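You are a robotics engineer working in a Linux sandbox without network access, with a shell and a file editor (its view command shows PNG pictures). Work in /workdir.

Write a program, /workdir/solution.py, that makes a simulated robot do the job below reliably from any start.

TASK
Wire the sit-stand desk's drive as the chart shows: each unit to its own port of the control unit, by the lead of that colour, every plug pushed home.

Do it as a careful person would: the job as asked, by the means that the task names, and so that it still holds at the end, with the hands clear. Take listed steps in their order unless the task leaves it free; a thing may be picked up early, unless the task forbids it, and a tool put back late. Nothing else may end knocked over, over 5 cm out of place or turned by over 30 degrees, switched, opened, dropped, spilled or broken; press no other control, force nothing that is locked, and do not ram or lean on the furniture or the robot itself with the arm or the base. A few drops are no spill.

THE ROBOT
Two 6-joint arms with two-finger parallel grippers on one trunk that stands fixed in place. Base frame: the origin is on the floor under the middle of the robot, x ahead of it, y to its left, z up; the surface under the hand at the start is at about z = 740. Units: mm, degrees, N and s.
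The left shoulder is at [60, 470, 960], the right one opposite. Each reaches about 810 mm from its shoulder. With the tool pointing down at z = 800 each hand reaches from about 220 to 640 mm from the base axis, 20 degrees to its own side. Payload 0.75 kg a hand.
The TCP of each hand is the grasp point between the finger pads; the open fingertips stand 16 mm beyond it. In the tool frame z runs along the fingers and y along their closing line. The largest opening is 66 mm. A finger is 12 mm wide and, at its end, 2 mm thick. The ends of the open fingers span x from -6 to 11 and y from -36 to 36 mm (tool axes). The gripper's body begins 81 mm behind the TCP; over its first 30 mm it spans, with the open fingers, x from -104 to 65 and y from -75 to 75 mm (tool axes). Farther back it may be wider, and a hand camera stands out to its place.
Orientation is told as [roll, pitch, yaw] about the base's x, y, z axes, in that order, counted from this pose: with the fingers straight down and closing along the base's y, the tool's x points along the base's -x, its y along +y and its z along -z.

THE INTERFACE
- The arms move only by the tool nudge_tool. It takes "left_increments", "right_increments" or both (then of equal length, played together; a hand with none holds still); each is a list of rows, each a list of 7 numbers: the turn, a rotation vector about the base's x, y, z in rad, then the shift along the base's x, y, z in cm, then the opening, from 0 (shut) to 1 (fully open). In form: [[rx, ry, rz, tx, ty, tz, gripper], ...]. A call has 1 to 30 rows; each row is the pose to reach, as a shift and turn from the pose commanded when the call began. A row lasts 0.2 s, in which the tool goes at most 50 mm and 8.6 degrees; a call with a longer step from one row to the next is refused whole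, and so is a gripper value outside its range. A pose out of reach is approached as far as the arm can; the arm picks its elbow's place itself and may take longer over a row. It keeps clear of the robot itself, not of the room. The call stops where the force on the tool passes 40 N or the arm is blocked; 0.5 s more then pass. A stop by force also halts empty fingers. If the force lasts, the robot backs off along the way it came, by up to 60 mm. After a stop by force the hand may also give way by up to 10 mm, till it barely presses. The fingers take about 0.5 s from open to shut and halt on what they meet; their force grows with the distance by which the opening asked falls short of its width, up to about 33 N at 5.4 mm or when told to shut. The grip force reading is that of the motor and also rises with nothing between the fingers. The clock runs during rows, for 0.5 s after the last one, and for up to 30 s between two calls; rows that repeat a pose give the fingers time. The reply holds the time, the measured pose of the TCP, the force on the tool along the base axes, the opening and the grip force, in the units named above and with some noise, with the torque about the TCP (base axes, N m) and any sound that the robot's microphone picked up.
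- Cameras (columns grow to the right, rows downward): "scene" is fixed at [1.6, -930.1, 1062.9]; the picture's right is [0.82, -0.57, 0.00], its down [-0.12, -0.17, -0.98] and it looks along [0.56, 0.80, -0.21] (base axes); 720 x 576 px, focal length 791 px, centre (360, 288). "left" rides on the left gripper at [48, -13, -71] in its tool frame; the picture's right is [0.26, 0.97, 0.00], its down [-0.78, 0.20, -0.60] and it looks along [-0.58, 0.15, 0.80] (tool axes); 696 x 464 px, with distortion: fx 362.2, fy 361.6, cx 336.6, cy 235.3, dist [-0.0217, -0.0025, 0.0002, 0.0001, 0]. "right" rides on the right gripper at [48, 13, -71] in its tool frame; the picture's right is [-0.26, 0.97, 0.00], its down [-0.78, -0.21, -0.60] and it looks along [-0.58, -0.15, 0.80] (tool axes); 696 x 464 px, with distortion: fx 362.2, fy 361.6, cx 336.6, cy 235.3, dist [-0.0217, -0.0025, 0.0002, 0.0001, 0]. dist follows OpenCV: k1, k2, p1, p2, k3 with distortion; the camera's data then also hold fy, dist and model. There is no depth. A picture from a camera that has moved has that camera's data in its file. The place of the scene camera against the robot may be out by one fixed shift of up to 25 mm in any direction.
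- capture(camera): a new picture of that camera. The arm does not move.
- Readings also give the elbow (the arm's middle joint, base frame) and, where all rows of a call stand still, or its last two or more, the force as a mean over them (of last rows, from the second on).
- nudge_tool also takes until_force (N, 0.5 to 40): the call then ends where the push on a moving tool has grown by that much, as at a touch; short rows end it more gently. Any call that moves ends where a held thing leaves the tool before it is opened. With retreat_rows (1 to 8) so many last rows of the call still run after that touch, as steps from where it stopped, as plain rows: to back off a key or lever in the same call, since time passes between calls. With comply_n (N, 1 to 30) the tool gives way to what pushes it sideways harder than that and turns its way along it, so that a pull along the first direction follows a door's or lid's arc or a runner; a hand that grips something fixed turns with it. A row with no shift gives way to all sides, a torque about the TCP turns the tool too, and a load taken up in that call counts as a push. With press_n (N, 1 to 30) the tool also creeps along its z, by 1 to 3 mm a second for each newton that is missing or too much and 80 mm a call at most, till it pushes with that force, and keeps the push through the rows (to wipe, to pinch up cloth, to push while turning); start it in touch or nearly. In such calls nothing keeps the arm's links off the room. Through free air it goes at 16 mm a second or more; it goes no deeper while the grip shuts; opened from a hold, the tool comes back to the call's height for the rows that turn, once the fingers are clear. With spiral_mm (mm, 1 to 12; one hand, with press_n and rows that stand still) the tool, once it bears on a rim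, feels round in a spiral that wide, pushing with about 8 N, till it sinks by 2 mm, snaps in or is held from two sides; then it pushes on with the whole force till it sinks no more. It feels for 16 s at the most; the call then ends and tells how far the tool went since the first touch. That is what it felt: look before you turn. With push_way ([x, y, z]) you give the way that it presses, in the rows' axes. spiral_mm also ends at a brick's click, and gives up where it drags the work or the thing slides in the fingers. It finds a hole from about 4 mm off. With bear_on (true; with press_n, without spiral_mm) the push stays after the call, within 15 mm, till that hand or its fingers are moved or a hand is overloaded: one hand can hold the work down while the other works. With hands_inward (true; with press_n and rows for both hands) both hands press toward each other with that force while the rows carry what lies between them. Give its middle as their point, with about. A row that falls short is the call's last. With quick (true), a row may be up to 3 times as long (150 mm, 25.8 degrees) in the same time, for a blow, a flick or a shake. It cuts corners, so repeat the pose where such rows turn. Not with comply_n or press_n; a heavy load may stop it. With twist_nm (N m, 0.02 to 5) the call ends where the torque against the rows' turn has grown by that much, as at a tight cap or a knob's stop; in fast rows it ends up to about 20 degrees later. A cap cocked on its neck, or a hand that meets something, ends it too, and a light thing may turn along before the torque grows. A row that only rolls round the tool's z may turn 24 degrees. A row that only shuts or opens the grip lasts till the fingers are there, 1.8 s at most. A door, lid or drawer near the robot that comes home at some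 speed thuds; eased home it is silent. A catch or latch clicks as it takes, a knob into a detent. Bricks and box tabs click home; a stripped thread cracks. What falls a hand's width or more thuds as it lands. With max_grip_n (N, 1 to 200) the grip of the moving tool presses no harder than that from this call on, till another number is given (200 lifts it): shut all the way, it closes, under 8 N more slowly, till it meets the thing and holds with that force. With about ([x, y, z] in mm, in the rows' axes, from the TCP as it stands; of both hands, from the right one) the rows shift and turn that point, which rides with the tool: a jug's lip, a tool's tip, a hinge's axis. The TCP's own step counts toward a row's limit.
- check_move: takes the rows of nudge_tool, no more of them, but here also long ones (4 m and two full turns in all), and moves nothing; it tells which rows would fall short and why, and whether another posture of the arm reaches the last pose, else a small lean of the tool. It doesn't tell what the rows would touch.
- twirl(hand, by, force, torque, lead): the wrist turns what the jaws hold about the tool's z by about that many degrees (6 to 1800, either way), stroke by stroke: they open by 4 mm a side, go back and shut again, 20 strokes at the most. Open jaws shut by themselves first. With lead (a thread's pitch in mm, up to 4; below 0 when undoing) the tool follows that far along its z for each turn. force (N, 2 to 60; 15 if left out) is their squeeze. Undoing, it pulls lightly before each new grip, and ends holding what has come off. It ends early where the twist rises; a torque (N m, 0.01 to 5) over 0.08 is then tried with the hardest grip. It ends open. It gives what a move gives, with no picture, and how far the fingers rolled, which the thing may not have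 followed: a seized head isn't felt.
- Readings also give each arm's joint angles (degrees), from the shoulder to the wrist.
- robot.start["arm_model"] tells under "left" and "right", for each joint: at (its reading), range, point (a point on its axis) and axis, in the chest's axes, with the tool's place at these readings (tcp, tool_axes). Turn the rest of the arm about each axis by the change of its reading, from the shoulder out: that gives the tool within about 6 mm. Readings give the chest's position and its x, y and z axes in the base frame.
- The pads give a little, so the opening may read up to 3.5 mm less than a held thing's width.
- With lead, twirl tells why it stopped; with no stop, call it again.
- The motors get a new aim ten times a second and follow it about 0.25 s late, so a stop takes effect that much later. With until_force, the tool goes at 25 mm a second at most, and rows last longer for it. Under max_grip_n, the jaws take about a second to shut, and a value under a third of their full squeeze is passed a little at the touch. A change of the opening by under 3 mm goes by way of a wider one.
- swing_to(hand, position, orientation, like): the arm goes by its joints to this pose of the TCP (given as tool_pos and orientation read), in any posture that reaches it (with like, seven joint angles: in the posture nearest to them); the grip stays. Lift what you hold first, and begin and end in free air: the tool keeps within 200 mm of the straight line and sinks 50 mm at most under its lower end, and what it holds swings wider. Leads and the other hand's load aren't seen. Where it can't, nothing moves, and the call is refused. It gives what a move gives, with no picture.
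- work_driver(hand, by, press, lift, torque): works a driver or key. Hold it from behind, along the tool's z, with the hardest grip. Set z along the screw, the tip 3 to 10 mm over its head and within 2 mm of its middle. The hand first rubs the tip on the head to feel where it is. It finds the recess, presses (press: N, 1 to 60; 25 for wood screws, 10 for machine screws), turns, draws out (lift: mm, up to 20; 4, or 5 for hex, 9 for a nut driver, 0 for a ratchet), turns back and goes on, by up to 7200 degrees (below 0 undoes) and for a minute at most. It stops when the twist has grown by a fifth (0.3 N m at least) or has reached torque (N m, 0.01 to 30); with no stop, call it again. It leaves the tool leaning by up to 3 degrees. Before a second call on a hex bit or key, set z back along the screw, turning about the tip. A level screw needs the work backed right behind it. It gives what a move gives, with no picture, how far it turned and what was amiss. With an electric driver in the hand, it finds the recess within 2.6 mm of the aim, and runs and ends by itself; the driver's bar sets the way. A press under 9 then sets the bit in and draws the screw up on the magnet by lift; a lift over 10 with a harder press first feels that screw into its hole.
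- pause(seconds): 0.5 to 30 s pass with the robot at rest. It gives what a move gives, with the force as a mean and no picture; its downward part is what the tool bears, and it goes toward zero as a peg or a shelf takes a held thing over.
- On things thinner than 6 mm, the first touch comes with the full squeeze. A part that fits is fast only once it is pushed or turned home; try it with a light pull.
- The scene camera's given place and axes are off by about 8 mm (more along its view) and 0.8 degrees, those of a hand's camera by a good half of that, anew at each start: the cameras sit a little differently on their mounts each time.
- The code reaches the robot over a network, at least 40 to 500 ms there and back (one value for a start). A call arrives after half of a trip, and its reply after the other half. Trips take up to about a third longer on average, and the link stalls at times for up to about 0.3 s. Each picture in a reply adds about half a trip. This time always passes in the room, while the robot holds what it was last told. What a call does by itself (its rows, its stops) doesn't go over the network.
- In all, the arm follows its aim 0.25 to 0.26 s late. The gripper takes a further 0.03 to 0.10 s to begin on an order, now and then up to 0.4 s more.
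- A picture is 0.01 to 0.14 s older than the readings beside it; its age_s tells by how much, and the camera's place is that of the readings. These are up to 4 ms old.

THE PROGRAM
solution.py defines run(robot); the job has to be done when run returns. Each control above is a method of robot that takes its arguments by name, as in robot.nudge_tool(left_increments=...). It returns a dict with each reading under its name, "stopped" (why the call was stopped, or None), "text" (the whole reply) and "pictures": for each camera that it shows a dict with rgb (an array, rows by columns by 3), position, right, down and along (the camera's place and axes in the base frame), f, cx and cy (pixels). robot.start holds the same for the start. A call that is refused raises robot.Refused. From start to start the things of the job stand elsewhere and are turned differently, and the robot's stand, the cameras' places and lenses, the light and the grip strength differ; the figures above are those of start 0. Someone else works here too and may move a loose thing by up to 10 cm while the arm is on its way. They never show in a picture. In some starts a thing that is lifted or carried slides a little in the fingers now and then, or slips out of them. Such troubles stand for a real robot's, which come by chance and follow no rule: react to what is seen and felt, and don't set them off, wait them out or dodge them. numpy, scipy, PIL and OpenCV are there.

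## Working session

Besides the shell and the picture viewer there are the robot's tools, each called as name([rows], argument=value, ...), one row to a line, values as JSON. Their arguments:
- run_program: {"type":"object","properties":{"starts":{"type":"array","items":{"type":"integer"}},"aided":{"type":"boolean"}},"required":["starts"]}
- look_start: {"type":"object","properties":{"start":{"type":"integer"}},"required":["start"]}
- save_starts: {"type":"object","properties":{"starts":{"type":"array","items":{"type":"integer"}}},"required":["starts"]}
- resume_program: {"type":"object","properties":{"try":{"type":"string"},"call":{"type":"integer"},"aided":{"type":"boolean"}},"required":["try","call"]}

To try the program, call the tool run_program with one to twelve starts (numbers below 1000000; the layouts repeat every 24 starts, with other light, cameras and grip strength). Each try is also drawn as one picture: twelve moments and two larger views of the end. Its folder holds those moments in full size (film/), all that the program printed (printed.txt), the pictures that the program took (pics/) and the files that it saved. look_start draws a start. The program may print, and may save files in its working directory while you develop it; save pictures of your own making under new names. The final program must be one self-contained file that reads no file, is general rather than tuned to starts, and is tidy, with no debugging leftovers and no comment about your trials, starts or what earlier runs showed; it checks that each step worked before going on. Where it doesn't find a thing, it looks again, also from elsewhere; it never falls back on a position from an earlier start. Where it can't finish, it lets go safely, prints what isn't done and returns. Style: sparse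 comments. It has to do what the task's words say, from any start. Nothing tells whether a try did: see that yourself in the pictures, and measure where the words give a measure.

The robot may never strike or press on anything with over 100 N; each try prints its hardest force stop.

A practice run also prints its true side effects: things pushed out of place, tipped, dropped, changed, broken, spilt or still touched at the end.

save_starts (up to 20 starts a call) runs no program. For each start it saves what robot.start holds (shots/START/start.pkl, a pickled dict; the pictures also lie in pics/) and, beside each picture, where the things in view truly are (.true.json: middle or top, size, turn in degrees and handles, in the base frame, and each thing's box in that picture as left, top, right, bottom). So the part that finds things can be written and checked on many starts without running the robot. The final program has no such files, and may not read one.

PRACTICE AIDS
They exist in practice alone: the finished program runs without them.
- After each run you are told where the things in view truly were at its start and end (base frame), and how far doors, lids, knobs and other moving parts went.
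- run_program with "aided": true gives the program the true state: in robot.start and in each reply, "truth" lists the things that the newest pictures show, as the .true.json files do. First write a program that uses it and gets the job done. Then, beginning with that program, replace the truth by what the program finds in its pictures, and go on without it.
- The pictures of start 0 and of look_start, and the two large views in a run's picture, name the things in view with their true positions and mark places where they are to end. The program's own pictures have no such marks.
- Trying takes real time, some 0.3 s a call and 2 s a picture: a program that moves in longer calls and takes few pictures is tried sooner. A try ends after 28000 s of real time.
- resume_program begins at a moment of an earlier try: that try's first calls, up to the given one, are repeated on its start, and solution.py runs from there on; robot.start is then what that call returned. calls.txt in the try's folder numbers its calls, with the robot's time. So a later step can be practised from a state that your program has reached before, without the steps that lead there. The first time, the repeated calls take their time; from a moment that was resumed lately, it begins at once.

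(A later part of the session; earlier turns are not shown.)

```bash
cd /workdir && cat src/p2_vision.py
```

```text
# How each colour stands out from the table, as weights on the square roots of red, green and blue.
TINTS = {
    "black": (-0.6, -0.6, -0.6),
    "white": (1.6, 1.6, 1.6),
    "red": (2.6, -2.6, 0.0),
    "yellow": (1.0, 1.0, -2.0),
    "blue": (-2.6, 0.0, 2.6),
}
RANDOM = np.random.default_rng(0)


def ramp(x, low, high):
    return np.clip((x - low) / (high - low), 0, 1)


def hues(tone):
    """How well each pixel matches each lead's colour, from 0 to 1."""
    grey = tone.mean(-1) + 1e-3
    a, b = (tone[..., 0] - tone[..., 1]) / grey, (tone[..., 1] - tone[..., 2]) / grey
    plain = 1 - ramp(np.hypot(a, b), 0.1, 0.2)
    return {
        "red": ramp(a - b, 0.12, 0.32),
        "yellow": ramp(b - 1.5 * a, 0.1, 0.25),
        "blue": ramp(-b, 0.08, 0.2),
        "black": plain * (1 - ramp(grey, 0.66, 0.8)),
        "white": plain * ramp(grey, 1.01, 1.07),
    }


class Picture:
    def __init__(self, shot):
        self.rgb = np.asarray(shot["rgb"])
        self.size = np.array(self.rgb.shape[1::-1])
        self.focal = np.array([shot["f"], shot.get("fy", shot["f"])])
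        self.centre = np.array([shot["cx"], shot["cy"]])
        self.dist = np.array(shot.get("dist", np.zeros(5)), float)
        axes = Rotation.from_matrix(np.array([shot["right"], shot["down"], shot["along"]], float).T).as_matrix()
        self.read = pose(shot["position"], axes)
        self.covered = np.zeros(self.rgb.shape[:2], np.uint8)
        self.camera = None
        self.balance(np.percentile(self.rgb[:120].reshape(-1, 3), 70, axis=0))

    def balance(self, table):
        self.tone = cv2.GaussianBlur(np.sqrt(self.rgb / table).astype(np.float32), (0, 0), 0.7)

    def project(self, points):
        xy = points[..., :2] / np.maximum(points[..., 2:], 5)
        x, y = xy[..., 0], xy[..., 1]
        k1, k2, p1, p2, k3 = self.dist
        r = np.minimum(x * x + y * y, 2.5)
        scale = 1 + r * (k1 + r * (k2 + r * k3))
        bent = np.stack([x * scale + 2 * p1 * x * y + p2 * (r + 2 * x * x),
                         y * scale + p1 * (r + 2 * y * y) + 2 * p2 * x * y], -1)
        return bent * self.focal + self.centre

    def sample(self, image, uv):
        flat = uv.reshape(-1, uv.shape[-2], 2).astype(np.float32)
        got = cv2.remap(image, flat, None, cv2.INTER_LINEAR, borderMode=cv2.BORDER_REPLICATE)
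        return got.reshape(uv.shape[:-1] + image.shape[2:])

    def shows(self, uv, covered=None):
        inside = ((uv > 2) & (uv < self.size - 3)).all(-1)
        u, v = np.moveaxis(np.clip(uv, 0, self.size - 1).astype(int), -1, 0)
        return inside & ((self.covered if covered is None else covered)[v, u] == 0)

    def silhouette(self, at, hulls, margin):
        mask = np.zeros_like(self.covered)
        for hull in hulls:
            points = apply(at, hull)
            if (points[:, 2] > 10).any():
                outline = cv2.convexHull(np.clip(self.project(points), -4000, 4000).astype(np.int32))
                cv2.fillConvexPoly(mask, outline, 1)
        kernel = cv2.getStructuringElement(cv2.MORPH_ELLIPSE, (2 * abs(margin) + 1,) * 2)
        return (cv2.dilate if margin > 0 else cv2.erode)(mask, kernel)

    def tint(self, colour):
        return self.tone @ np.array(TINTS[colour], np.float32)

    def shades(self):
        red, green, blue = np.moveaxis(self.tone, -1, 0)
        light = green + 0.02
        warm = (red - blue) / light
        plain = 1 - ramp(np.abs(warm), 0.1, 0.2)
        return {
            "wood": ramp(warm, 0.12, 0.22) * (1 - ramp(warm, 0.5, 0.62)) * ramp(light, 0.35, 0.5),
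            "yellow": ramp(warm, 0.5, 0.62) * ramp(light, 0.45, 0.6) * (1 - ramp(red / light, 1.3, 1.45)),
            "dark": 1 - ramp(light, 0.58, 0.72),
            "pale": plain * ramp(light, 0.58, 0.72),
        }


class Fit:
    """A shape's pose in the camera's frame, fitted to the edges in one picture."""

    def __init__(self, picture, shape, prior, cov, colour=None, covered=None, farthest=520):
        self.picture, self.shape, self.prior, self.cov = picture, shape, prior, cov
        self.colour, self.covered, self.farthest = colour, covered, farthest
        self.at, self.info, self.pull = prior, np.zeros((6, 6)), np.zeros(6)
        self.share, self.count, self.score = 0.0, 0, 0.0

    def visible(self):
        points, along, out, kind, weight, rows = self.shape.edges(inv(self.at)[:3, 3])
        seen = apply(self.at, points)
        uv = self.picture.project(seen)
        ok = self.picture.shows(uv, self.covered) & (seen[:, 2] > 25) & (np.linalg.norm(seen, axis=1) < self.farthest)
        run = unit(self.picture.project(apply(self.at, points + 0.2 * along)) - uv)
        normal = run[:, ::-1] * (-1, 1)
        outward = ((self.picture.project(apply(self.at, points + 0.2 * out)) - uv) * normal).sum(1)
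        normal *= np.where(outward < 0, -1, 1)[:, None]
        return [x[ok] for x in (points, uv, run, normal, kind, weight, rows)]

    def search(self, score, levels, count=500, cov=None):
        """Narrowing random search; score(poses, level) rates many poses at once."""
        root = np.linalg.cholesky(self.cov if cov is None else cov)
        start, best = self.at, np.zeros((1, 6))
        for n, level in enumerate(levels):
            if n == 0:
                trials = RANDOM.normal(size=(3 * count, 6))
            else:
                scatter = np.linalg.cholesky(np.cov(best.T) * 0.3 + np.eye(6) * (0.3 * 0.6 ** n) ** 2)
                trials = best[RANDOM.integers(len(best), size=count)] + RANDOM.normal(size=(count, 6)) @ scatter.T
            trials = np.vstack([best, trials])
            rating = score(start @ exp(trials @ root.T), level) - 0.003 * (trials ** 2).sum(1)
            order = np.argsort(-rating)[:20]
            best, self.score = trials[order], rating[order[0]]
        self.at = start @ exp(root @ best[0])
        return self

    def search_outline(self, levels, count=400, cov=None, cap=0.35):
        points, _, _, normal, kind, weight, _ = self.visible()
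        points, normal, weight = (x[kind == OUTLINE] for x in (points, normal, weight))
        if len(points) < 10:
            return self
        tint = self.picture.tint(self.colour)
        blurred = {level: cv2.GaussianBlur(tint, (0, 0), 0.5 * level) for level in set(levels)}

        def score(poses, level):
            uv = self.picture.project(apply(poses, points))
            inner, outer = (self.picture.sample(blurred[level], uv + k * level * normal) for k in (-1, 1))
            rise = np.tanh((inner - outer) / cap) * self.picture.shows(uv, self.covered)
            return rise @ weight / weight.sum()

        return self.search(score, levels, count, cov)

    def search_edges(self, levels, count=1000):
        """Like search_outline, but faint and inner edges count too."""
        points, _, _, normal, kind, weight, _ = self.visible()
        if len(points) < 10:
            return self
        blurred = {level: cv2.GaussianBlur(self.picture.tone, (0, 0), 0.5 * level) for level in set(levels)}
        tint, weight = unit(np.array(TINTS[self.colour], np.float32)), np.where(kind == OUTLINE, 1, 2) * weight

        def score(poses, level):
            uv = self.picture.project(apply(poses, points))
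            inner, outer = (self.picture.sample(blurred[level], uv + k * level * normal) for k in (-0.7, 0.7))
            size = np.linalg.norm(inner - outer, axis=-1)
            rise = np.tanh(np.where(kind == OUTLINE, np.maximum((inner - outer) @ tint, 0.5 * size), size) / 0.1)
            return np.where(self.picture.shows(uv, self.covered), rise, 0.3) @ weight / weight.sum()

        return self.search(score, levels, count)

    def search_steps(self, levels, count=300, cov=None):
        points, _, _, normal, kind, weight, _ = self.visible()
        chosen = RANDOM.permutation(np.nonzero((kind == STEP) & (weight > 0.4))[0])[:260]
        if len(chosen) < 10:
            return self
        points, normal = points[chosen], normal[chosen]
        blurred = {level: cv2.GaussianBlur(self.picture.tone, (0, 0), 0.5 * level) for level in set(levels)}

        def score(poses, level):
            uv = self.picture.project(apply(poses, points))
            inner, outer = (self.picture.sample(blurred[level], uv + k * level * normal) for k in (-0.7, 0.7))
            rise = np.tanh(np.linalg.norm(inner - outer, axis=-1) / 0.25)
            return 3 * np.where(self.picture.shows(uv, self.covered), rise, 0.3).mean(1)

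        return self.search(score, levels, count, cov)

    def match(self, reach):
        points, uv, run, normal, kind, weight, rows = self.visible()
        if len(points) == 0:
            return points, uv, normal, weight, rows
        steps = np.arange(-reach - 2, reach + 2.1, 0.5)
        line = uv[:, None] + steps[:, None] * normal[:, None]
        tone = sum(self.picture.sample(self.picture.tone, line + k * run[:, None]) for k in (-1.3, 0, 1.3)) / 3
        change = tone[:, 2:-6] - tone[:, 6:-2]
        strength = np.linalg.norm(change, axis=2)
        if self.colour:
            signed = change @ unit(np.array(TINTS[self.colour]))
            strength = np.where(kind[:, None] == OUTLINE, np.maximum(signed, 0.4 * strength), strength)
        before, after = tone[:, :-8], tone[:, 8:]
        ridge = 3 * (tone[:, 4:-4] - 0.5 * np.maximum(before, after) - 0.25 * (before + after)).mean(2)
        strength, steps = np.where(kind[:, None] == RIM, ridge, strength), steps[4:-4]
        left, mid, right = strength[:, :-2], strength[:, 1:-1], strength[:, 2:]
        peaks = np.where((mid >= left) & (mid > right), np.maximum(mid, 0), 0)
        k = np.argmax(np.sqrt(peaks) * np.exp(-0.5 * (steps[1:-1] / (0.9 * reach)) ** 2), axis=1)
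        left, mid, right, peak = (x[np.arange(len(k)), k] for x in (left, mid, right, peaks))
        offset = steps[k + 1] + 0.25 * np.clip((left - right) / np.minimum(left - 2 * mid + right, -1e-6), -2, 2)
        return points, uv + offset[:, None] * normal, normal, weight * ramp(peak, 0.015, 0.07), rows

    def refine(self, reaches):
        stiff = np.linalg.inv(self.cov)
        nudges = exp(0.01 * np.eye(6))
        for reach in reaches:
            points, target, normal, weight, self.rows = self.match(reach)
            self.count = len(points)
            if self.count < 8:
                self.share = 0.0
                break
            for _ in range(3):
                uv = self.picture.project(apply(self.at, points))
                slope = ((self.picture.project(apply(self.at @ nudges, points)) - uv) * normal).sum(2).T / 0.01
                self.miss = ((target - uv) * normal).sum(1)
                trust = weight / (1 + (self.miss / max(0.3 * reach, 0.7)) ** 2) * min(1, 3 / reach)
                trust *= min(1, 100 / (trust.sum() + 1e-6))
                self.info = slope.T @ (slope * trust[:, None])
                pull = slope.T @ (trust * self.miss)
                step = np.linalg.solve(self.info + stiff, pull + stiff @ log(inv(self.at) @ self.prior))
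                self.at, self.pull = self.at @ exp(step), pull - self.info @ step
            self.good = (np.abs(self.miss) < 1.0) & (weight > 0)
            full = self.shape.rows[self.rows, 15]
            self.share = float((np.minimum(weight / 0.15, full) * self.good).sum() / full.sum())
        return self

    def strain(self):
        """How far the fit has left its prior, in standard deviations."""
        away = log(inv(self.prior) @ self.at)
        return float(np.sqrt(away @ np.linalg.solve(self.cov, away)))

    def search_board(self, levels=(12, 9, 6, 4, 3, 2), count=900):
        points, _, shade = PATCHES
        picture, maps = self.picture, self.picture.shades()
        near = np.linalg.norm(apply(self.at, points), axis=1) < self.farthest + 100
        chosen = RANDOM.permutation(np.nonzero(near)[0])[:420]
        worth = {"wood": 1.0, "yellow": 2.0, "dark": 1.0, "pale": 0.5}

        def score(poses, level):
            total = 0
            for name, image in maps.items():
                part = points[chosen[shade[chosen] == name]]
                if len(part):
                    votes = np.where(picture.covered, 0, 2 * image - 1).astype(np.float32)
                    votes = np.pad(cv2.GaussianBlur(votes, (0, 0), 0.6 * level), 1)
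                    total = total + worth[name] * picture.sample(votes, picture.project(apply(poses, part)) + 1).sum(1)
            return 3 * total / len(chosen)

        return self.search(score, levels, count) if len(chosen) > 20 else self


def fit_board(picture, prior, cov, lost=False):
    """The board in the camera's frame, searched for the more widely the worse the fit is."""
    best = Fit(picture, BOARD, prior, cov).refine((8, 6, 4, 3, 2, 2))
    for attempt in range(8 if lost else 2):
        if best.share > (0.84 if lost else 0.72) and not (lost and attempt == 0):
            break
        fit = Fit(picture, BOARD, prior, cov, farthest=620 if lost else 520)
        if lost and attempt % 4 == 0:
            fit.search_board(count=600)
        elif attempt:
            fit.at = best.at
        points = fit.visible()[0]
        if len(points) < 30:
            continue
        centre = np.median(points, axis=0)
        about, sight = adjoint(pose(centre)), np.r_[12 * unit(centre - inv(fit.at)[:3, 3]), 0, 0, 0]
        near = about @ spread(4, 4, 4, 2, 4, 1.5) @ about.T + np.outer(sight, sight)
        fit.search_steps((6, 5, 4, 3, 2, 2), cov=near if lost else np.linalg.inv(np.linalg.inv(near) + np.linalg.inv(4 * cov)))
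        best = max(best, fit.refine((3, 3, 2, 2)), key=lambda f: f.share * min(f.count, 400))
    return best


def lying(colour, x, y, yaw):
    return pose((x, y, TABLE_Z + PLUGS[colour][0][2] / 2), euler(yaw=yaw))


def fit_plug(picture, colour, prior, cov, levels=(6, 4, 3, 2), covered=None, thorough=False):
    """A plug in the camera's frame. Its cov counts from the middle of its body."""
    about = adjoint(pose(MIDDLE))
    fit = Fit(picture, PLUG_SHAPES[colour], prior, about @ cov @ about.T, colour, covered)
    return (fit.search_edges((6, 5, 4, 3, 2)) if thorough else fit.search_outline(levels, count=250)).refine((3, 2, 2))


def fit_seated(picture, colour, socket, out, droop=0):
    """A plug that stands so far out of its socket, in the camera's frame."""
    prior, about = inv(picture.camera) @ socket @ pose(axes=euler(pitch=-droop)) @ pose((-out, 0, 0)), adjoint(pose((out, 0, 0)))
    cov = spread(1, 0.5, 1, 2, 7, 3) if droop else spread(0.3, 0.4, 0.3, 1.5, 1.2, 2.5)
    fit = Fit(picture, SEATED_SHAPES[colour], prior, about @ cov @ about.T, colour, picture.fingers)
    return fit.search_edges((6, 5, 4, 3, 2) if droop else (4, 3, 2, 2), 600 if droop else 250).refine((3, 2, 2))


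def between(a, b):
    return np.linalg.norm(middle(a) - middle(b))


def distinct(sightings):
    kept = []
    for sure, at in sorted(sightings, key=lambda sighting: -sighting[0]):
        if all(between(at, other) > 15 for _, other in kept):
            kept.append((sure, at))
    return kept


class Plan:
    """The table in front of the board as seen from above, one cell a millimetre."""

    ORIGIN, SHAPE = np.array([-300, -640]), (390, 1280)

    def __init__(self, picture):
        self.picture = picture
        cells = np.moveaxis(np.indices(self.SHAPE), 0, -1) + self.ORIGIN
        seen = apply(inv(picture.camera), np.dstack([cells, np.full(self.SHAPE, 8.0)]))
        uv = picture.project(seen)
        x, y = cells[..., 0], np.abs(cells[..., 1])
        self.seen = picture.shows(uv) & (seen[..., 2] > 30) & (np.linalg.norm(seen, axis=2) < 470) & ((x < -2) | (y > 461))
        bare = self.seen & (x > -260) & (x < -2) & (y < 520)
        if bare.sum() > 500:
            picture.balance(np.percentile(picture.sample(picture.rgb, uv)[bare], 60, axis=0))
        tone = picture.sample(picture.tone, uv)
        grey = np.where(self.seen, np.clip(150 * tone.mean(2), 0, 255), 150).astype(np.uint8)
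        filled = cv2.morphologyEx(cv2.medianBlur(grey, 5), cv2.MORPH_CLOSE, np.ones((21, 21), np.uint8))
        tone /= np.clip(cv2.medianBlur(filled, 61) / 150, 0.72, 1.2)[..., None]
        self.hues = {colour: (match * self.seen).astype(np.float32) for colour, match in hues(tone).items()}

    def guesses(self, colour):
        """Likely places of plugs: thick spots of that colour, with the best fitting heading."""
        match = self.hues[colour]
        thick = cv2.distanceTransform((cv2.medianBlur(match, 3) > 0.5).astype(np.uint8), cv2.DIST_L2, 5)
        votes = np.pad((2 * match - 1) * self.seen, 60).astype(np.float32)
        half = PLUGS[colour][0][1] / 2
        x, y = np.mgrid[-42:43, -42:43]
        for _ in range(10):
            i, j = np.unravel_index(np.argmax(thick), thick.shape)
            if thick[i, j] < 5:
                return
            cv2.circle(thick, (int(j), int(i)), 17, 0, -1)
            found = []
            for yaw in range(-180, 180, 12):
                c, s = np.cos(np.radians(yaw)), np.sin(np.radians(yaw))
                along, across = c * x + s * y, np.abs(c * y - s * x)
                body = (np.abs(along) < 14) & (across < half)
                tail = (along < -14) & (along > -38) & (across < 2.5)
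                ring = (along > -36) & (along < 26) & (across < half + 8) & ~body & ~((along < 0) & (across < 6))
                model = body / body.sum() + 0.4 * tail / tail.sum() - ring / ring.sum()
                rating = cv2.matchTemplate(votes[i + 6:i + 115, j + 6:j + 115], model.astype(np.float32), cv2.TM_CCORR)
                di, dj = np.unravel_index(np.argmax(rating), rating.shape)
                place = self.ORIGIN + (i + di - 12, j + dj - 12) - MIDDLE[0] * np.array([c, s])
                found.append((rating[di, dj] + 0.08 * c, *place, yaw))
            rating, *where = max(found)
            if rating > 1.0:
                yield rating, lying(colour, *where)

    def plugs(self, colour):
        """Plugs of that colour, each with how sure it is."""
        picture, found = self.picture, []
        for rating, guess in self.guesses(colour):
            fit = fit_plug(picture, colour, inv(picture.camera) @ guess, spread(3, 3, 1.2, 5, 3, 7))
            if fit.count > 40 and fit.share > 0.45 and rating > 1.2:
                found.append((fit.share * rating, picture.camera @ fit.at))
        return distinct(found)
```

run_program(starts=[8,9,1,10,11,12])

```text
start 8: the program ran to its end; ended at 840 s after 688 calls; force stops 0; side effects: none; picture: runs/016_start8/film.png
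truly, at the start (base frame, mm): motor lead middle [269.0, 85.0, 724.0]; motor lead plug middle [415.0, 264.0, 748.0], turned -92.0 degrees; motor lead plug middle [373.0, -122.0, 749.0], turned -98.0 degrees; red lead middle [371.0, 104.0, 743.0]; red lead plug middle [502.0, 216.0, 746.0], turned -104.0 degrees; red lead plug middle [434.0, -56.0, 746.0], turned -104.0 degrees; yellow lead middle [401.0, 79.0, 743.0]; yellow lead plug middle [475.0, 162.0, 746.0], turned -92.0 degrees; yellow lead plug middle [469.0, -8.0, 746.0], turned -92.0 degrees; motor lead middle [241.0, -385.0, 708.0]; motor lead plug middle [382.0, -562.0, 750.0], turned -87.0 degrees; motor lead plug middle [334.0, -179.0, 750.0], turned -82.0 degrees; blue lead middle [331.0, -416.0, 743.0]; blue lead plug middle [451.0, -540.0, 746.0], turned -82.0 degrees; blue lead plug middle [412.0, -263.0, 746.0], turned -82.0 degrees; white lead middle [408.0, -357.0, 743.0]
truly, at the end (base frame, mm): motor lead middle [381.0, 60.0, 754.0]; motor lead plug middle [521.0, 225.0, 783.0], turned -90.0 degrees; motor lead plug middle [521.0, -105.0, 782.0], turned -90.0 degrees; red lead middle [409.0, 21.0, 760.0]; red lead plug middle [520.0, 115.0, 783.0], turned -90.0 degrees; red lead plug middle [520.0, -66.0, 782.0], turned -88.0 degrees; yellow lead middle [451.0, -60.0, 776.0]; yellow lead plug middle [522.0, 25.0, 782.0], turned -91.0 degrees; yellow lead plug middle [522.0, -145.0, 782.0], turned -89.0 degrees; motor lead middle [381.0, -386.0, 754.0]; motor lead plug middle [521.0, -555.0, 782.0], turned -90.0 degrees; motor lead plug middle [521.0, -225.0, 782.0], turned -91.0 degrees; blue lead middle [410.0, -349.0, 760.0]; blue lead plug middle [522.0, -445.0, 783.0], turned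 -90.0 degrees; blue lead plug middle [522.0, -264.0, 782.0], turned -91.0 degrees; white lead middle [450.0, -270.0, 779.0]
ASIDE USB
lay [-100.  -150.     5.3]
SLID
All twelve plugs are home.

start 9: the program ran to its end; ended at 1020 s after 710 calls; force stops 0; side effects: none; picture: runs/016_start9/film.png
truly, at the start (base frame, mm): motor lead middle [258.0, 166.0, 743.0]; motor lead plug middle [375.0, 367.0, 748.0], turned -87.0 degrees; motor lead plug middle [396.0, -23.0, 748.0], turned -87.0 degrees; red lead middle [343.0, 170.0, 743.0]; red lead plug middle [443.0, 310.0, 746.0], turned -90.0 degrees; red lead plug middle [442.0, 30.0, 746.0], turned -90.0 degrees; yellow lead middle [359.0, 160.0, 743.0]; yellow lead plug middle [434.0, 242.0, 746.0], turned -92.0 degrees; yellow lead plug middle [427.0, 72.0, 746.0], turned -92.0 degrees; motor lead middle [356.0, -357.0, 743.0]; motor lead plug middle [512.0, -537.0, 748.0], turned -81.0 degrees; motor lead plug middle [447.0, -152.0, 748.0], turned -83.0 degrees; blue lead middle [322.0, -197.0, 745.0]; blue lead plug middle [431.0, -339.0, 747.0], turned -94.0 degrees; blue lead plug middle [422.0, -65.0, 746.0], turned -93.0 degrees; white lead middle [355.0, -309.0, 744.0]
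truly, at the end (base frame, mm): motor lead middle [331.0, 159.0, 753.0]; motor lead plug middle [471.0, 325.0, 782.0], turned -90.0 degrees; motor lead plug middle [471.0, -5.0, 782.0], turned -88.0 degrees; red lead middle [360.0, 120.0, 759.0]; red lead plug middle [471.0, 215.0, 782.0], turned -90.0 degrees; red lead plug middle [470.0, 35.0, 782.0], turned -88.0 degrees; yellow lead middle [401.0, 41.0, 777.0]; yellow lead plug middle [472.0, 126.0, 782.0], turned -91.0 degrees; yellow lead plug middle [472.0, -45.0, 782.0], turned -91.0 degrees; motor lead middle [332.0, -287.0, 754.0]; motor lead plug middle [471.0, -455.0, 783.0], turned -90.0 degrees; motor lead plug middle [471.0, -125.0, 782.0], turned -90.0 degrees; blue lead middle [359.0, -254.0, 759.0]; blue lead plug middle [472.0, -345.0, 783.0], turned -90.0 degrees; blue lead plug middle [472.0, -165.0, 782.0], turned -91.0 degrees; white lead middle [400.0, -170.0, 777.0]
SLID
SLID
SLID
SLID
lay [-100.  -240.     6.8]
right column: stopped in row 20 (right hand): the held thing left the tool; the commanded pose is now the measured one
right column: it isn't where it was
SLID
All twelve plugs are home.

start 1: the program ran to its end; ended at 1087 s after 669 calls; force stops 0; side effects: none; picture: runs/016_start1/film.png
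truly, at the start (base frame, mm): motor lead middle [246.0, 188.0, 743.0]; motor lead plug middle [341.0, 400.0, 748.0], turned -81.0 degrees; motor lead plug middle [403.0, 15.0, 748.0], turned -81.0 degrees; red lead middle [239.0, 69.0, 744.0]; red lead plug middle [339.0, 209.0, 747.0], turned -91.0 degrees; red lead plug middle [339.0, -71.0, 746.0], turned -90.0 degrees; yellow lead middle [276.0, 203.0, 743.0]; yellow lead plug middle [366.0, 278.0, 746.0], turned -95.0 degrees; yellow lead plug middle [328.0, 102.0, 746.0], turned -104.0 degrees; motor lead middle [235.0, -330.0, 743.0]; motor lead plug middle [376.0, -519.0, 748.0], turned -87.0 degrees; motor lead plug middle [349.0, -130.0, 748.0], turned -86.0 degrees; blue lead middle [224.0, -298.0, 745.0]; blue lead plug middle [312.0, -447.0, 746.0], turned -96.0 degrees; blue lead plug middle [337.0, -168.0, 746.0], turned -95.0 degrees; white lead middle [280.0, -293.0, 743.0]
truly, at the end (base frame, mm): motor lead middle [281.0, 162.0, 753.0]; motor lead plug middle [421.0, 325.0, 782.0], turned -90.0 degrees; motor lead plug middle [421.0, -5.0, 782.0], turned -90.0 degrees; red lead middle [309.0, 123.0, 759.0]; red lead plug middle [421.0, 215.0, 782.0], turned -89.0 degrees; red lead plug middle [421.0, 35.0, 782.0], turned -90.0 degrees; yellow lead middle [351.0, 40.0, 776.0]; yellow lead plug middle [422.0, 125.0, 782.0], turned -90.0 degrees; yellow lead plug middle [422.0, -45.0, 782.0], turned -90.0 degrees; motor lead middle [285.0, -298.0, 754.0]; motor lead plug middle [421.0, -455.0, 783.0], turned -90.0 degrees; motor lead plug middle [421.0, -125.0, 782.0], turned -90.0 degrees; blue lead middle [308.0, -253.0, 760.0]; blue lead plug middle [422.0, -345.0, 783.0], turned -90.0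 degrees; blue lead plug middle [422.0, -165.0, 782.0], turned -90.0 degrees; white lead middle [350.0, -170.0, 776.0]
SLID
SLID
All twelve plugs are home.

start 10: the program ran to its end; ended at 1526 s after 1002 calls; force stops 0; side effects: none; picture: runs/016_start10/film.png
truly, at the start (base frame, mm): motor lead middle [280.0, 204.0, 743.0]; motor lead plug middle [451.0, 370.0, 748.0], turned -101.0 degrees; motor lead plug middle [371.0, -11.0, 748.0], turned -104.0 degrees; red lead middle [261.0, 77.0, 742.0]; red lead plug middle [376.0, 204.0, 747.0], turned -99.0 degrees; red lead plug middle [341.0, -74.0, 746.0], turned -97.0 degrees; yellow lead middle [382.0, 132.0, 743.0]; yellow lead plug middle [453.0, 230.0, 746.0], turned -90.0 degrees; yellow lead plug middle [453.0, 60.0, 746.0], turned -90.0 degrees; motor lead middle [302.0, -312.0, 743.0]; motor lead plug middle [443.0, -497.0, 748.0], turned -89.0 degrees; motor lead plug middle [416.0, -109.0, 748.0], turned -82.0 degrees; blue lead middle [337.0, -287.0, 743.0]; blue lead plug middle [432.0, -431.0, 746.0], turned -92.0 degrees; blue lead plug middle [444.0, -152.0, 746.0], turned -93.0 degrees; white lead middle [277.0, -294.0, 747.0]
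truly, at the end (base frame, mm): motor lead middle [331.0, 170.0, 755.0]; motor lead plug middle [471.0, 325.0, 783.0], turned -91.0 degrees; motor lead plug middle [471.0, -5.0, 782.0], turned -91.0 degrees; red lead middle [386.0, 97.0, 761.0]; red lead plug middle [471.0, 215.0, 782.0], turned -90.0 degrees; red lead plug middle [468.0, 72.0, 754.0], turned -24.0 degrees; yellow lead middle [400.0, 29.0, 774.0]; yellow lead plug middle [472.0, 125.0, 782.0], turned -90.0 degrees; yellow lead plug middle [472.0, -44.0, 782.0], turned -92.0 degrees; motor lead middle [332.0, -292.0, 754.0]; motor lead plug middle [471.0, -455.0, 783.0], turned -90.0 degrees; motor lead plug middle [471.0, -125.0, 782.0], turned -90.0 degrees; blue lead middle [359.0, -257.0, 760.0]; blue lead plug middle [471.0, -345.0, 783.0], turned -89.0 degrees; blue lead plug middle [472.0, -165.0, 782.0], turned -90.0 degrees; white lead middle [400.0, -170.0, 778.0]
ASIDE SENSE
lay [-100.   150.     5.3]
M1: it isn't where it was
NOT IN
NOT IN
NOT IN
SLID
NOT IN
lay [-100.    60.     6.8]
M1: it isn't where it was
NO SNAP
DC: the fingers missed it
DC: the fingers missed it
DC: it doesn't lie still
DC: it doesn't lie still
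DC: it doesn't lie still
DC: it doesn't lie still
DC: it doesn't lie still
Not plugged in: DC.

start 11: the program ran to its end; ended at 1166 s after 859 calls; force stops 0; side effects: none; picture: runs/016_start11/film.png
truly, at the start (base frame, mm): motor lead middle [311.0, 165.0, 743.0]; motor lead plug middle [423.0, 369.0, 748.0], turned -85.0 degrees; motor lead plug middle [454.0, -20.0, 748.0], turned -85.0 degrees; red lead middle [334.0, 181.0, 744.0]; red lead plug middle [423.0, 327.0, 746.0], turned -86.0 degrees; red lead plug middle [443.0, 48.0, 746.0], turned -86.0 degrees; yellow lead middle [328.0, 188.0, 744.0]; yellow lead plug middle [437.0, 236.0, 746.0], turned -111.0 degrees; yellow lead plug middle [340.0, 73.0, 748.0], turned -126.0 degrees; motor lead middle [261.0, -276.0, 743.0]; motor lead plug middle [352.0, -487.0, 748.0], turned -100.0 degrees; motor lead plug middle [417.0, -103.0, 748.0], turned -99.0 degrees; blue lead middle [231.0, -294.0, 744.0]; blue lead plug middle [350.0, -441.0, 746.0], turned -97.0 degrees; blue lead plug middle [313.0, -157.0, 747.0], turned -92.0 degrees; white lead middle [350.0, -247.0, 743.0]
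truly, at the end (base frame, mm): motor lead middle [331.0, 162.0, 754.0]; motor lead plug middle [471.0, 325.0, 783.0], turned -90.0 degrees; motor lead plug middle [471.0, -5.0, 782.0], turned -90.0 degrees; red lead middle [358.0, 125.0, 760.0]; red lead plug middle [470.0, 215.0, 782.0], turned -91.0 degrees; red lead plug middle [471.0, 35.0, 782.0], turned -90.0 degrees; yellow lead middle [400.0, 41.0, 774.0]; yellow lead plug middle [472.0, 125.0, 783.0], turned -90.0 degrees; yellow lead plug middle [472.0, -45.0, 782.0], turned -91.0 degrees; motor lead middle [332.0, -287.0, 754.0]; motor lead plug middle [471.0, -455.0, 783.0], turned -90.0 degrees; motor lead plug middle [472.0, -125.0, 782.0], turned -90.0 degrees; blue lead middle [358.0, -254.0, 759.0]; blue lead plug middle [472.0, -345.0, 782.0], turned -90.0 degrees; blue lead plug middle [472.0, -165.0, 782.0], turned -90.0 degrees; white lead middle [401.0, -186.0, 777.0]
ASIDE USB
lay [-100.  -165.     5.3]
SLID
NO SNAP
NO SNAP
NO SNAP
M2: it isn't where it was
NO SNAP
SLID
All twelve plugs are home.

start 12: the program ran to its end; ended at 925 s after 692 calls; force stops 1, the hardest at 40 N; side effects: none; picture: runs/016_start12/film.png
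truly, at the start (base frame, mm): motor lead middle [309.0, 264.0, 743.0]; motor lead plug middle [423.0, 467.0, 748.0], turned -86.0 degrees; motor lead plug middle [449.0, 78.0, 748.0], turned -86.0 degrees; red lead middle [371.0, 257.0, 743.0]; red lead plug middle [447.0, 411.0, 746.0], turned -81.0 degrees; red lead plug middle [491.0, 134.0, 746.0], turned -81.0 degrees; yellow lead middle [400.0, 311.0, 743.0]; yellow lead plug middle [502.0, 355.0, 746.0], turned -117.0 degrees; yellow lead plug middle [425.0, 203.0, 746.0], turned -117.0 degrees; motor lead middle [291.0, -191.0, 742.0]; motor lead plug middle [370.0, -410.0, 748.0], turned -103.0 degrees; motor lead plug middle [461.0, -31.0, 748.0], turned -103.0 degrees; blue lead middle [322.0, -206.0, 743.0]; blue lead plug middle [407.0, -357.0, 746.0], turned -96.0 degrees; blue lead plug middle [438.0, -78.0, 746.0], turned -96.0 degrees; white lead middle [365.0, -206.0, 743.0]
truly, at the end (base frame, mm): motor lead middle [380.0, 259.0, 755.0]; motor lead plug middle [520.0, 425.0, 783.0], turned -90.0 degrees; motor lead plug middle [521.0, 95.0, 783.0], turned -90.0 degrees; red lead middle [408.0, 222.0, 759.0]; red lead plug middle [520.0, 315.0, 783.0], turned -90.0 degrees; red lead plug middle [520.0, 135.0, 782.0], turned -89.0 degrees; yellow lead middle [451.0, 141.0, 776.0]; yellow lead plug middle [522.0, 225.0, 782.0], turned -90.0 degrees; yellow lead plug middle [522.0, 55.0, 782.0], turned -91.0 degrees; motor lead middle [380.0, -187.0, 754.0]; motor lead plug middle [520.0, -355.0, 783.0], turned -90.0 degrees; motor lead plug middle [521.0, -25.0, 782.0], turned -91.0 degrees; blue lead middle [409.0, -151.0, 759.0]; blue lead plug middle [522.0, -245.0, 783.0], turned -91.0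 degrees; blue lead plug middle [522.0, -64.0, 782.0], turned -93.0 degrees; white lead middle [450.0, -70.0, 777.0]
SLID
M1: stopped in row 7 (left hand): the held thing left the tool; the commanded pose is now the measured one
SLID
SLID
All twelve plugs are home.
```

View /workdir/runs/016_start10/film.png

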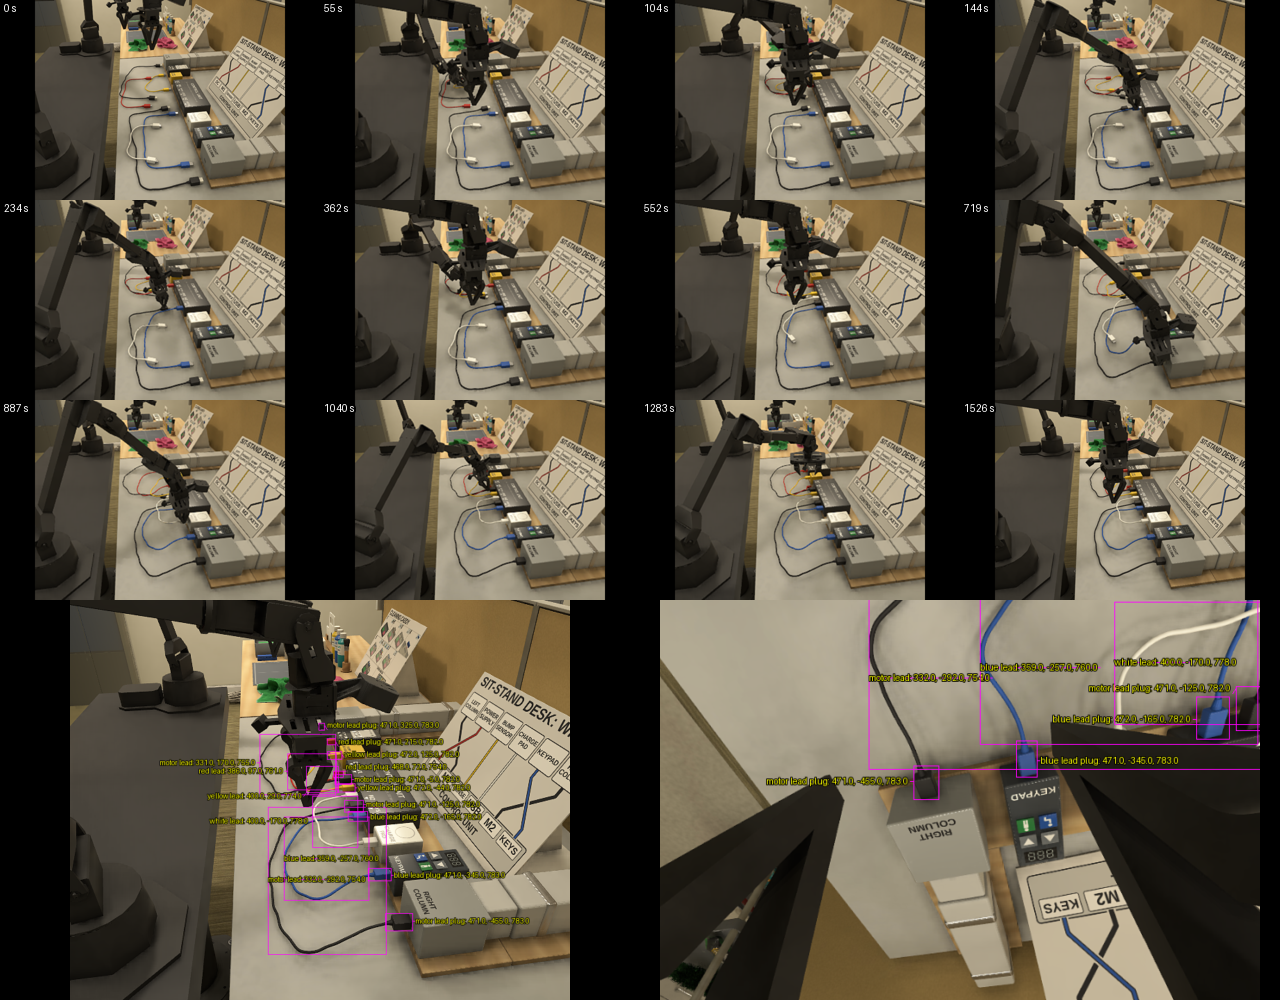

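```bash
cd /workdir && grep -nE "^====|ASIDE|^lay|NOT IN|NO SNAP|SLID|^[A-Za-z0-9 ]+: |^found|^gap|^seat|^   [A-Za-z0-9 ]+ (black|red|yellow|white|blue) " runs/016_start10/debug.txt | cut -c1-170 | head -150
```

```text
14:   M1 black [-99.78  50.77   6.55] [  0.05  -0.2  -13.96]
15:   left column black [-19.26 432.68   6.31] [ 0.69 -0.24 -9.9 ]
16:   M2 black [-54.6  -42.08   6.38] [ 0.08 -0.38  7.9 ]
17:   right column black [ -27.23 -432.47    6.3 ] [-2.23 -0.35  0.21]
18:   DC red [-128.54  -11.87    4.98] [-3.88  0.11 -8.68]
19:   power supply red [-93.74 267.96   5.18] [ 2.81 -0.47 -7.7 ]
20:   SENSE yellow [-18.03 126.19   4.8 ] [3.11 0.5  1.59]
21:   bump sensor yellow [-17.85 296.16   4.74] [2.65 0.89 1.38]
22:   KEYS blue [-27.79 -87.39   4.75] [-1.75  0.51 -3.11]
23:   keypad blue [ -38.81 -365.96    4.45] [ 4.87  1.03 -0.47]
24:   USB white [-106.24 -160.13    4.55] [ -8.75   1.15 -10.55]
25:   charge pad white [-144.77 -338.13    5.36] [ -8.9    0.45 -16.39]
26:ASIDE SENSE
29:found 2.2 [-15.84 126.22   4.39] [3.76 0.29 0.74]
30:==== SENSE yellow left 45 True False [-21.66   0.    13.05]
33:gap 15.5 offset [ 0.78  0.03  0.95  0.01 -0.23 -0.19]
34:lay [-100.   150.     5.3]
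36:found 1.8 [-127.36  -10.25    4.5 ] [ 1.42 -0.03 -7.12]
37:==== DC red left 25 True False [-16.48   0.    12.86]
40:gap 15.9 offset [-0.22  0.8  -1.26  0.31  0.04  0.29]
60:seat DC True [1.15 0.89 0.69 0.66] 0.84 81 [ 0.25  0.16  0.04  0.13  0.86 -0.07]
63:found 0.5 [-27.84 -87.78   4.57] [-2.39 -0.16 -3.37]
64:==== KEYS blue right 15 True False [-13.83   0.    12.13]
67:gap 15.7 offset [ 0.98  0.4   0.43  0.03 -0.02 -0.03]
86:seat KEYS False [1.06 1.16 1.17 1.1 ] 0.85 79 [-4.22  0.25  0.75  0.06  1.45 -0.1 ]
98:seat KEYS True [1.15 0.89 0.68 0.66] 0.86 81 [ 0.27 -0.21  0.07 -0.34  0.72  0.5 ]
102:M1: it isn't where it was
110:   left column black [-19.36 433.32   6.23] [ -0.58   0.27 -10.42]
111:   right column black [ -26.92 -433.12    6.09] [-1.2   0.32  0.19]
112:   power supply red [-95.1  272.12   4.76] [ 2.21  0.57 -4.8 ]
113:   SENSE yellow [-91.62 127.01   4.78] [  0.88   1.27 -15.79]
114:   bump sensor yellow [-13.45 292.02   5.79] [-2.98 -1.78 -0.98]
115:   keypad blue [ -39.26 -367.51    5.  ] [-3.15 -0.16 -3.12]
116:   USB white [ -84.33 -161.58    4.54] [  3.14   2.   -11.84]
117:   charge pad white [-145.18 -336.81    4.78] [ -2.13   2.01 -20.93]
120:found 0.6 [-54.08 -42.4    6.08] [-1.28 -0.31  7.45]
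121:==== M2 black right 15 True False [-13.83   0.    10.63]
124:gap 18.8 offset [-0.31  1.6   0.03 -0.03 -0.15  0.26]
137:NOT IN
150:NOT IN
169:seat M2 False [0.89 1.03 1.03 0.94] 0.7 79 [-2.26 -0.14 -0.45  0.45 -0.19 -0.36]
179:seat M2 True [0.77 0.66 0.51 0.51] 0.57 83 [-0.   -0.56 -0.09 -1.49 -0.26  1.05]
182:found 4.5 [-87.23 126.98   4.23] [  0.7   -0.58 -15.66]
183:==== SENSE yellow left 45 True False [-21.66   0.    13.05]
186:gap 15.8 offset [-0.39 -0.15  0.    0.11  0.04 -0.05]
205:seat SENSE False [1.11 1.17 1.2  1.14] 0.74 79 [-4.6   0.18  0.34 -0.7   0.74  0.47]
218:seat SENSE True [1.24 1.18 1.08 1.11] 0.77 80 [-0.06  0.38 -0.05 -0.69  0.58 -2.67]
220:found 3.9 [ -84.26 -164.96    4.51] [-0.99  2.1  -9.7 ]
221:==== USB white right 15 True False [-13.83   0.    12.13]
224:gap 15.8 offset [-1.33  0.41 -0.73 -0.07  0.06  0.2 ]
244:seat USB False [1.1  1.13 1.22 1.15] 0.8 79 [-4.45  0.48  0.76  0.44  1.94 -0.3 ]
256:seat USB True [1.23 1.04 0.84 1.01] 0.74 82 [ 0.13 -0.55  0.26  1.25  0.52  1.23]
263:   M1 black [-46.66  49.59   6.18] [  1.62  -0.08 -29.61]
264:   left column black [-18.83 432.24   6.23] [  1.52  -0.2  -10.61]
265:   right column black [ -26.92 -431.8     6.15] [ 0.42 -0.33  1.76]
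266:   power supply red [-96.76 274.45   5.13] [  1.17   0.13 -10.56]
267:   bump sensor yellow [-80.67 219.67   4.93] [-0.43  0.43 28.18]
268:   keypad blue [ -39.04 -368.71    4.78] [-5.91  0.55 -4.35]
269:   charge pad white [-139.61 -240.72    4.79] [  2.74   0.67 -64.33]
271:found 0.8 [-96.11 274.58   4.85] [  1.07  -0.33 -11.03]
272:==== power supply red left 15 True False [-13.83   0.    12.13]
275:gap 15.6 offset [-0.33  0.18 -1.11  0.25  0.05  0.07]
292:seat power supply True [1.21 0.97 0.7  0.67] 0.9 81 [ 0.25 -0.02  0.04  0.1   0.43 -0.35]
294:found 0.7 [ -39.5  -368.      4.25] [-1.94  1.07 -2.86]
295:==== keypad blue right 9 True False [-12.26   0.    11.45]
298:gap 15.9 offset [ 0.72 -0.08  0.59  0.11 -0.07 -0.13]
321:seat keypad True [1.19 1.11 0.72 0.76] 0.84 81 [-0.02 -0.24  0.03  0.48  0.18  0.97]
323:found 0.6 [-19.44 432.31   6.25] [  1.28  -0.36 -10.9 ]
324:==== left column black left 12 True False [-13.04   0.    10.31]
328:gap 19.0 offset [-0.98 -0.81 -1.46  0.01  0.01 -0.01]
347:seat left column False [0.92 0.99 0.94 0.84] 0.66 81 [-1.88  0.26 -0.01  1.29  1.4   1.39]
357:seat left column True [1.08 0.91 0.77 0.76] 0.66 83 [ 0.21  0.18 -0.01  1.12  0.1  -0.25]
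359:found 0.6 [ -27.12 -432.49    6.06] [-0.91 -0.41  1.28]
360:==== right column black right 12 True False [-13.04   0.    10.31]
364:gap 18.8 offset [-0.16 -0.53  0.03 -0.27  0.17 -0.11]
382:seat right column False [0.8  0.83 0.63 0.71] 0.53 80 [-1.81 -0.23  0.19  0.02  2.58  0.16]
392:seat right column True [0.97 0.77 0.65 0.72] 0.48 83 [ 0.3  -0.8   0.1  -2.14  0.38  0.59]
394:found 0.5 [-81.04 219.46   5.39] [-1.92 -1.89 28.64]
395:==== bump sensor yellow left 15 True False [-13.83   0.    12.13]
399:gap 15.8 offset [-1.06 -0.46  0.88  0.04  0.04 -0.07]
411:NOT IN
414:SLID
423:NOT IN
442:seat bump sensor True [1.15 1.08 0.76 0.9 ] 0.8 81 [-0.38  0.2  -0.36  0.19 -0.6   0.41]
444:found 3.4 [-139.37 -244.08    5.42] [ -0.08   0.04 -64.43]
445:==== charge pad white right 15 True False [-13.83   0.    12.13]
449:gap 15.8 offset [-0.06  0.73  0.26 -0.05 -0.06 -0.11]
469:seat charge pad True [1.23 1.04 0.79 0.89] 0.76 81 [ 0.05 -0.22  0.02  0.16  0.25  0.09]
471:found 3.7 [-43.04  50.41   5.34] [ -0.14   0.48 -29.27]
472:==== M1 black left 35 False False [-38.12   0.    11.54]
475:gap 6.0 offset [ 2.53  1.35  0.98  0.05 -0.01  0.14]
476:lay [-100.    60.     6.8]
481:M1: it isn't where it was
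488:   M1 black [-70.37  66.47   6.63] [-0.82 -0.19 -5.72]
491:found 2.1 [-68.76  65.57   5.62] [-1.23 -0.39 -5.87]
492:==== M1 black right 25 True False [-16.48   0.    11.36]
495:gap 18.6 offset [-0.36  0.27  0.66  0.09 -0.14  0.15]
513:seat M1 False [1.03 1.03 0.96 0.93] 0.63 79 [-0.28 -0.26 -0.4   1.21  0.84  0.48]
518:NO SNAP
520:seat M1 False [0.78 0.92 0.98 0.92] 0.75 80 [-4.38 -0.71 -0.07 -1.72 -1.28  3.21]
531:seat M1 True [1.05 0.87 0.58 0.62] 0.65 83 [-0.06 -0.08 -0.17 -0.32 -0.25  0.61]
533:seat left column True [1.1  0.95 0.75 0.76] 0.61 83 [ 0.12  0.5  -0.08  2.39  0.18 -1.21]
535:seat power supply True [1.21 1.04 0.64 0.63] 0.93 79 [ 0.13  0.25 -0.01  0.04  0.28 -0.03]
536:seat bump sensor True [0.86 1.04 1.07 1.02] 0.69 79 [-3.92 -0.75  0.24 -0.74  1.    6.51]
538:seat M1 True [1.06 0.92 0.68 0.73] 0.68 83 [-0.11  0.07 -0.19 -0.06 -0.09  0.31]
539:seat DC True [0.24 0.2  0.17 0.17] 0.18 76 [-0.    0.01  0.    0.01 -0.   -0.28]
540:seat SENSE True [1.19 1.15 0.92 0.98] 0.69 79 [-0.18  0.07 -0.17  0.09  0.1  -2.36]
542:seat USB True [1.22 1.1  0.79 0.91] 0.74 81 [-0.02 -0.02  0.2  -1.24  0.13 -1.03]
543:seat KEYS True [1.17 1.05 0.68 0.79] 0.81 79 [ 0.13 -0.01 -0.01 -0.22  0.4  -0.17]
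544:seat M2 True [0.76 0.71 0.51 0.46] 0.57 83 [-0.04  0.15 -0.18 -0.32 -0.58 -0.98]
546:seat charge pad True [1.21 1.06 0.7  0.94] 0.76 75 [ 0.06 -0.21  0.04 -0.3   0.43 -0.33]
547:seat keypad True [1.16 1.07 0.69 0.89] 0.83 77 [-0.15 -0.5   0.06  0.2   0.23  1.82]
549:seat right column True [1.05 0.88 0.71 0.7 ] 0.58 83 [ 0.26 -0.56  0.05 -2.18  0.33  0.53]
550:==== DC red left 15 True True [-13.83   0.    12.13]
552:gap 0.0 offset [-0.59  0.07 -0.08  0.17  0.11 -0.08]
553:DC: the fingers missed it
554:==== DC red left 15 True True [-13.83   0.    15.33]
556:gap 0.0 offset [-1.17  0.45  1.81 -0.17 -0.13 -0.07]
557:DC: the fingers missed it
567:   DC red [ -7.07 150.78   5.58] [ 0.38  0.88 80.88]
568:==== bump sensor yellow left 15 True True [-13.83   0.    12.13]
570:gap 15.8 offset [0.56 0.97 0.02 0.14 0.06 0.06]
578:seat bump sensor True [1.16 1.13 0.99 1.02] 0.81 80 [-0.02  0.29  0.27 -0.22 -0.08 -0.09]
589:seat bump sensor True [1.13 0.97 0.7  0.8 ] 0.71 81 [ 0.04  0.34 -0.11  0.53 -0.01  0.64]
594:found 0.9 [ -7.52 151.71   5.13] [ 2.02  1.4  82.37]
599:found 0.3 [ -7.02 151.7    5.03] [ 2.23  1.47 81.4 ]
604:found 0.1 [ -7.41 151.89   5.03] [ 2.36  1.51 82.87]
609:found 0.2 [ -7.05 151.76   5.05] [ 2.68  1.18 81.88]
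614:found 0.1 [ -7.24 151.74   5.08] [ 1.85  1.43 82.36]
615:DC: it doesn't lie still
620:found 0.1 [ -7.33 151.7    5.05] [ 2.41  1.33 82.83]
625:found 0.0 [ -6.9  151.66   5.12] [ 2.46  1.13 81.12]
630:found 0.0 [ -7.01 151.69   5.06] [ 2.12  1.37 81.54]
635:found 0.1 [ -7.12 151.76   5.05] [ 2.51  1.41 82.19]
640:found 0.1 [ -6.98 151.61   5.03] [ 2.63  1.4  81.53]
641:DC: it doesn't lie still
646:found 0.2 [ -7.13 151.75   5.11] [ 1.62  1.37 81.58]
651:found 0.2 [ -7.16 151.76   5.04] [ 2.3   1.41 82.38]
656:found 0.2 [ -6.82 151.61   5.07] [ 2.22  1.24 80.41]
661:found 0.2 [ -6.97 151.65   5.01] [ 2.5   1.38 81.92]
666:found 0.1 [ -6.98 151.76   5.08] [ 2.3   1.39 81.87]
667:DC: it doesn't lie still
672:found 0.2 [ -7.   151.67   5.1 ] [ 2.31  1.34 81.4 ]
677:found 0.2 [ -7.3  151.88   5.05] [ 2.09  1.34 82.59]
682:found 0.1 [ -6.99 151.74   5.11] [ 1.98  1.33 81.64]
687:found 0.1 [ -6.99 151.73   5.08] [ 2.42  1.44 82.04]
692:found 0.1 [ -6.8  151.58   5.07] [ 2.67  1.29 81.14]
693:DC: it doesn't lie still
698:found 0.1 [ -7.   151.66   5.  ] [ 2.46  1.51 81.72]
703:found 0.1 [ -7.11 151.74   5.01] [ 2.52  1.34 82.16]
```

```bash
cd /workdir && sed -n '60,62p;99,109p;257,262p;470,491p;533,541p;557,567p' runs/016_start10/debug.txt | cut -c1-150; cat dev/pics.py
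```

```text
seat DC True [1.15 0.89 0.69 0.66] 0.84 81 [ 0.25  0.16  0.04  0.13  0.86 -0.07]
   [pic 14] call 75 right
   board (0.8994138836127813, 598) [-4.65  0.01 -1.67 -0.13 -0.25  0.19]
   [pic 20] call 132 right
   board (0.8944742900997698, 488) [-1.43  0.57  0.24 -0.1  -0.09  0.1 ]
   [pic 21] call 134 right
M1: it isn't where it was
   [pic 22] call 136 right
   [pic 23] call 138 right
   [pic 24] call 140 right
   [pic 25] call 142 right
   [pic 26] call 145 left
   [pic 27] call 147 left
   [pic 28] call 149 left
   [pic 51] call 364 right
   [pic 52] call 366 right
   [pic 53] call 368 right
   [pic 54] call 371 left
   [pic 55] call 373 left
   [pic 56] call 375 left
   [pic 93] call 687 left
found 3.7 [-43.04  50.41   5.34] [ -0.14   0.48 -29.27]
==== M1 black left 35 False False [-38.12   0.    11.54]
   [pic 94] call 691 left
follow 0.85 [ 0.7   0.8   1.13 -1.33 -0.52  2.91]
gap 6.0 offset [ 2.53  1.35  0.98  0.05 -0.01  0.14]
lay [-100.    60.     6.8]
   !! 698 921.6 ['heard: pop']
   [pic 95] call 705 right
   board (0.9086983343615054, 341) [-1.54  0.18 -0.19 -0.15 -0.1   0.12]
   [pic 96] call 707 right
M1: it isn't where it was
   [pic 97] call 709 right
   [pic 98] call 711 right
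   [pic 99] call 713 right
   [pic 100] call 716 left
   [pic 101] call 718 left
   [pic 102] call 720 left
   M1 black [-70.37  66.47   6.63] [-0.82 -0.19 -5.72]
   [pic 103] call 723 right
   board (0.8850577951894096, 335) [-1.19  0.62  0.17 -0.18 -0.18  0.13]
found 2.1 [-68.76  65.57   5.62] [-1.23 -0.39 -5.87]
seat left column True [1.1  0.95 0.75 0.76] 0.61 83 [ 0.12  0.5  -0.08  2.39  0.18 -1.21]
   [pic 111] call 792 left
seat power supply True [1.21 1.04 0.64 0.63] 0.93 79 [ 0.13  0.25 -0.01  0.04  0.28 -0.03]
seat bump sensor True [0.86 1.04 1.07 1.02] 0.69 79 [-3.92 -0.75  0.24 -0.74  1.    6.51]
   [pic 112] call 795 right
seat M1 True [1.06 0.92 0.68 0.73] 0.68 83 [-0.11  0.07 -0.19 -0.06 -0.09  0.31]
seat DC True [0.24 0.2  0.17 0.17] 0.18 76 [-0.    0.01  0.    0.01 -0.   -0.28]
seat SENSE True [1.19 1.15 0.92 0.98] 0.69 79 [-0.18  0.07 -0.17  0.09  0.1  -2.36]
   [pic 113] call 797 right
DC: the fingers missed it
   [pic 118] call 830 left
   [pic 119] call 832 left
   [pic 120] call 834 left
   [pic 121] call 836 left
   [pic 122] call 839 right
   board (0.8848641655886159, 330) [-1.89  0.85  0.17 -0.28 -0.26  0.28]
   [pic 123] call 841 right
   [pic 124] call 843 right
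   [pic 125] call 845 right
   DC red [ -7.07 150.78   5.58] [ 0.38  0.88 80.88]
exec(open('/workdir/dev/lib.py').read())
# pics.py cols scale run:n,n ... [crop=x0,y0,x1,y1]
args=[a for a in sys.argv[3:] if not a.startswith('crop=')]; crop=[list(map(int,a[5:].split(','))) for a in sys.argv if a.startswith('crop=')]
ims=[];labs=[]
for spec in args:
    name,ns=spec.split(':'); r=Run(name)
    for n in map(int,ns.split(',')):
        im=canvas(r.pic(n)[0],.65)
        if crop: x0,y0,x1,y1=crop[0]; im=im[y0:y1,x0:x1]
        ims.append(im); labs.append(f'{name} {n}')
mont(ims,int(sys.argv[1]),scale=float(sys.argv[2]),labels=labs)
```

```bash
cd /workdir && python3 dev/pics.py 3 0.7 016_start10:20,21,26,54,93,94,95,96,100 && cp /tmp/m0.png /tmp/a.png
```

```text
(no output)
```

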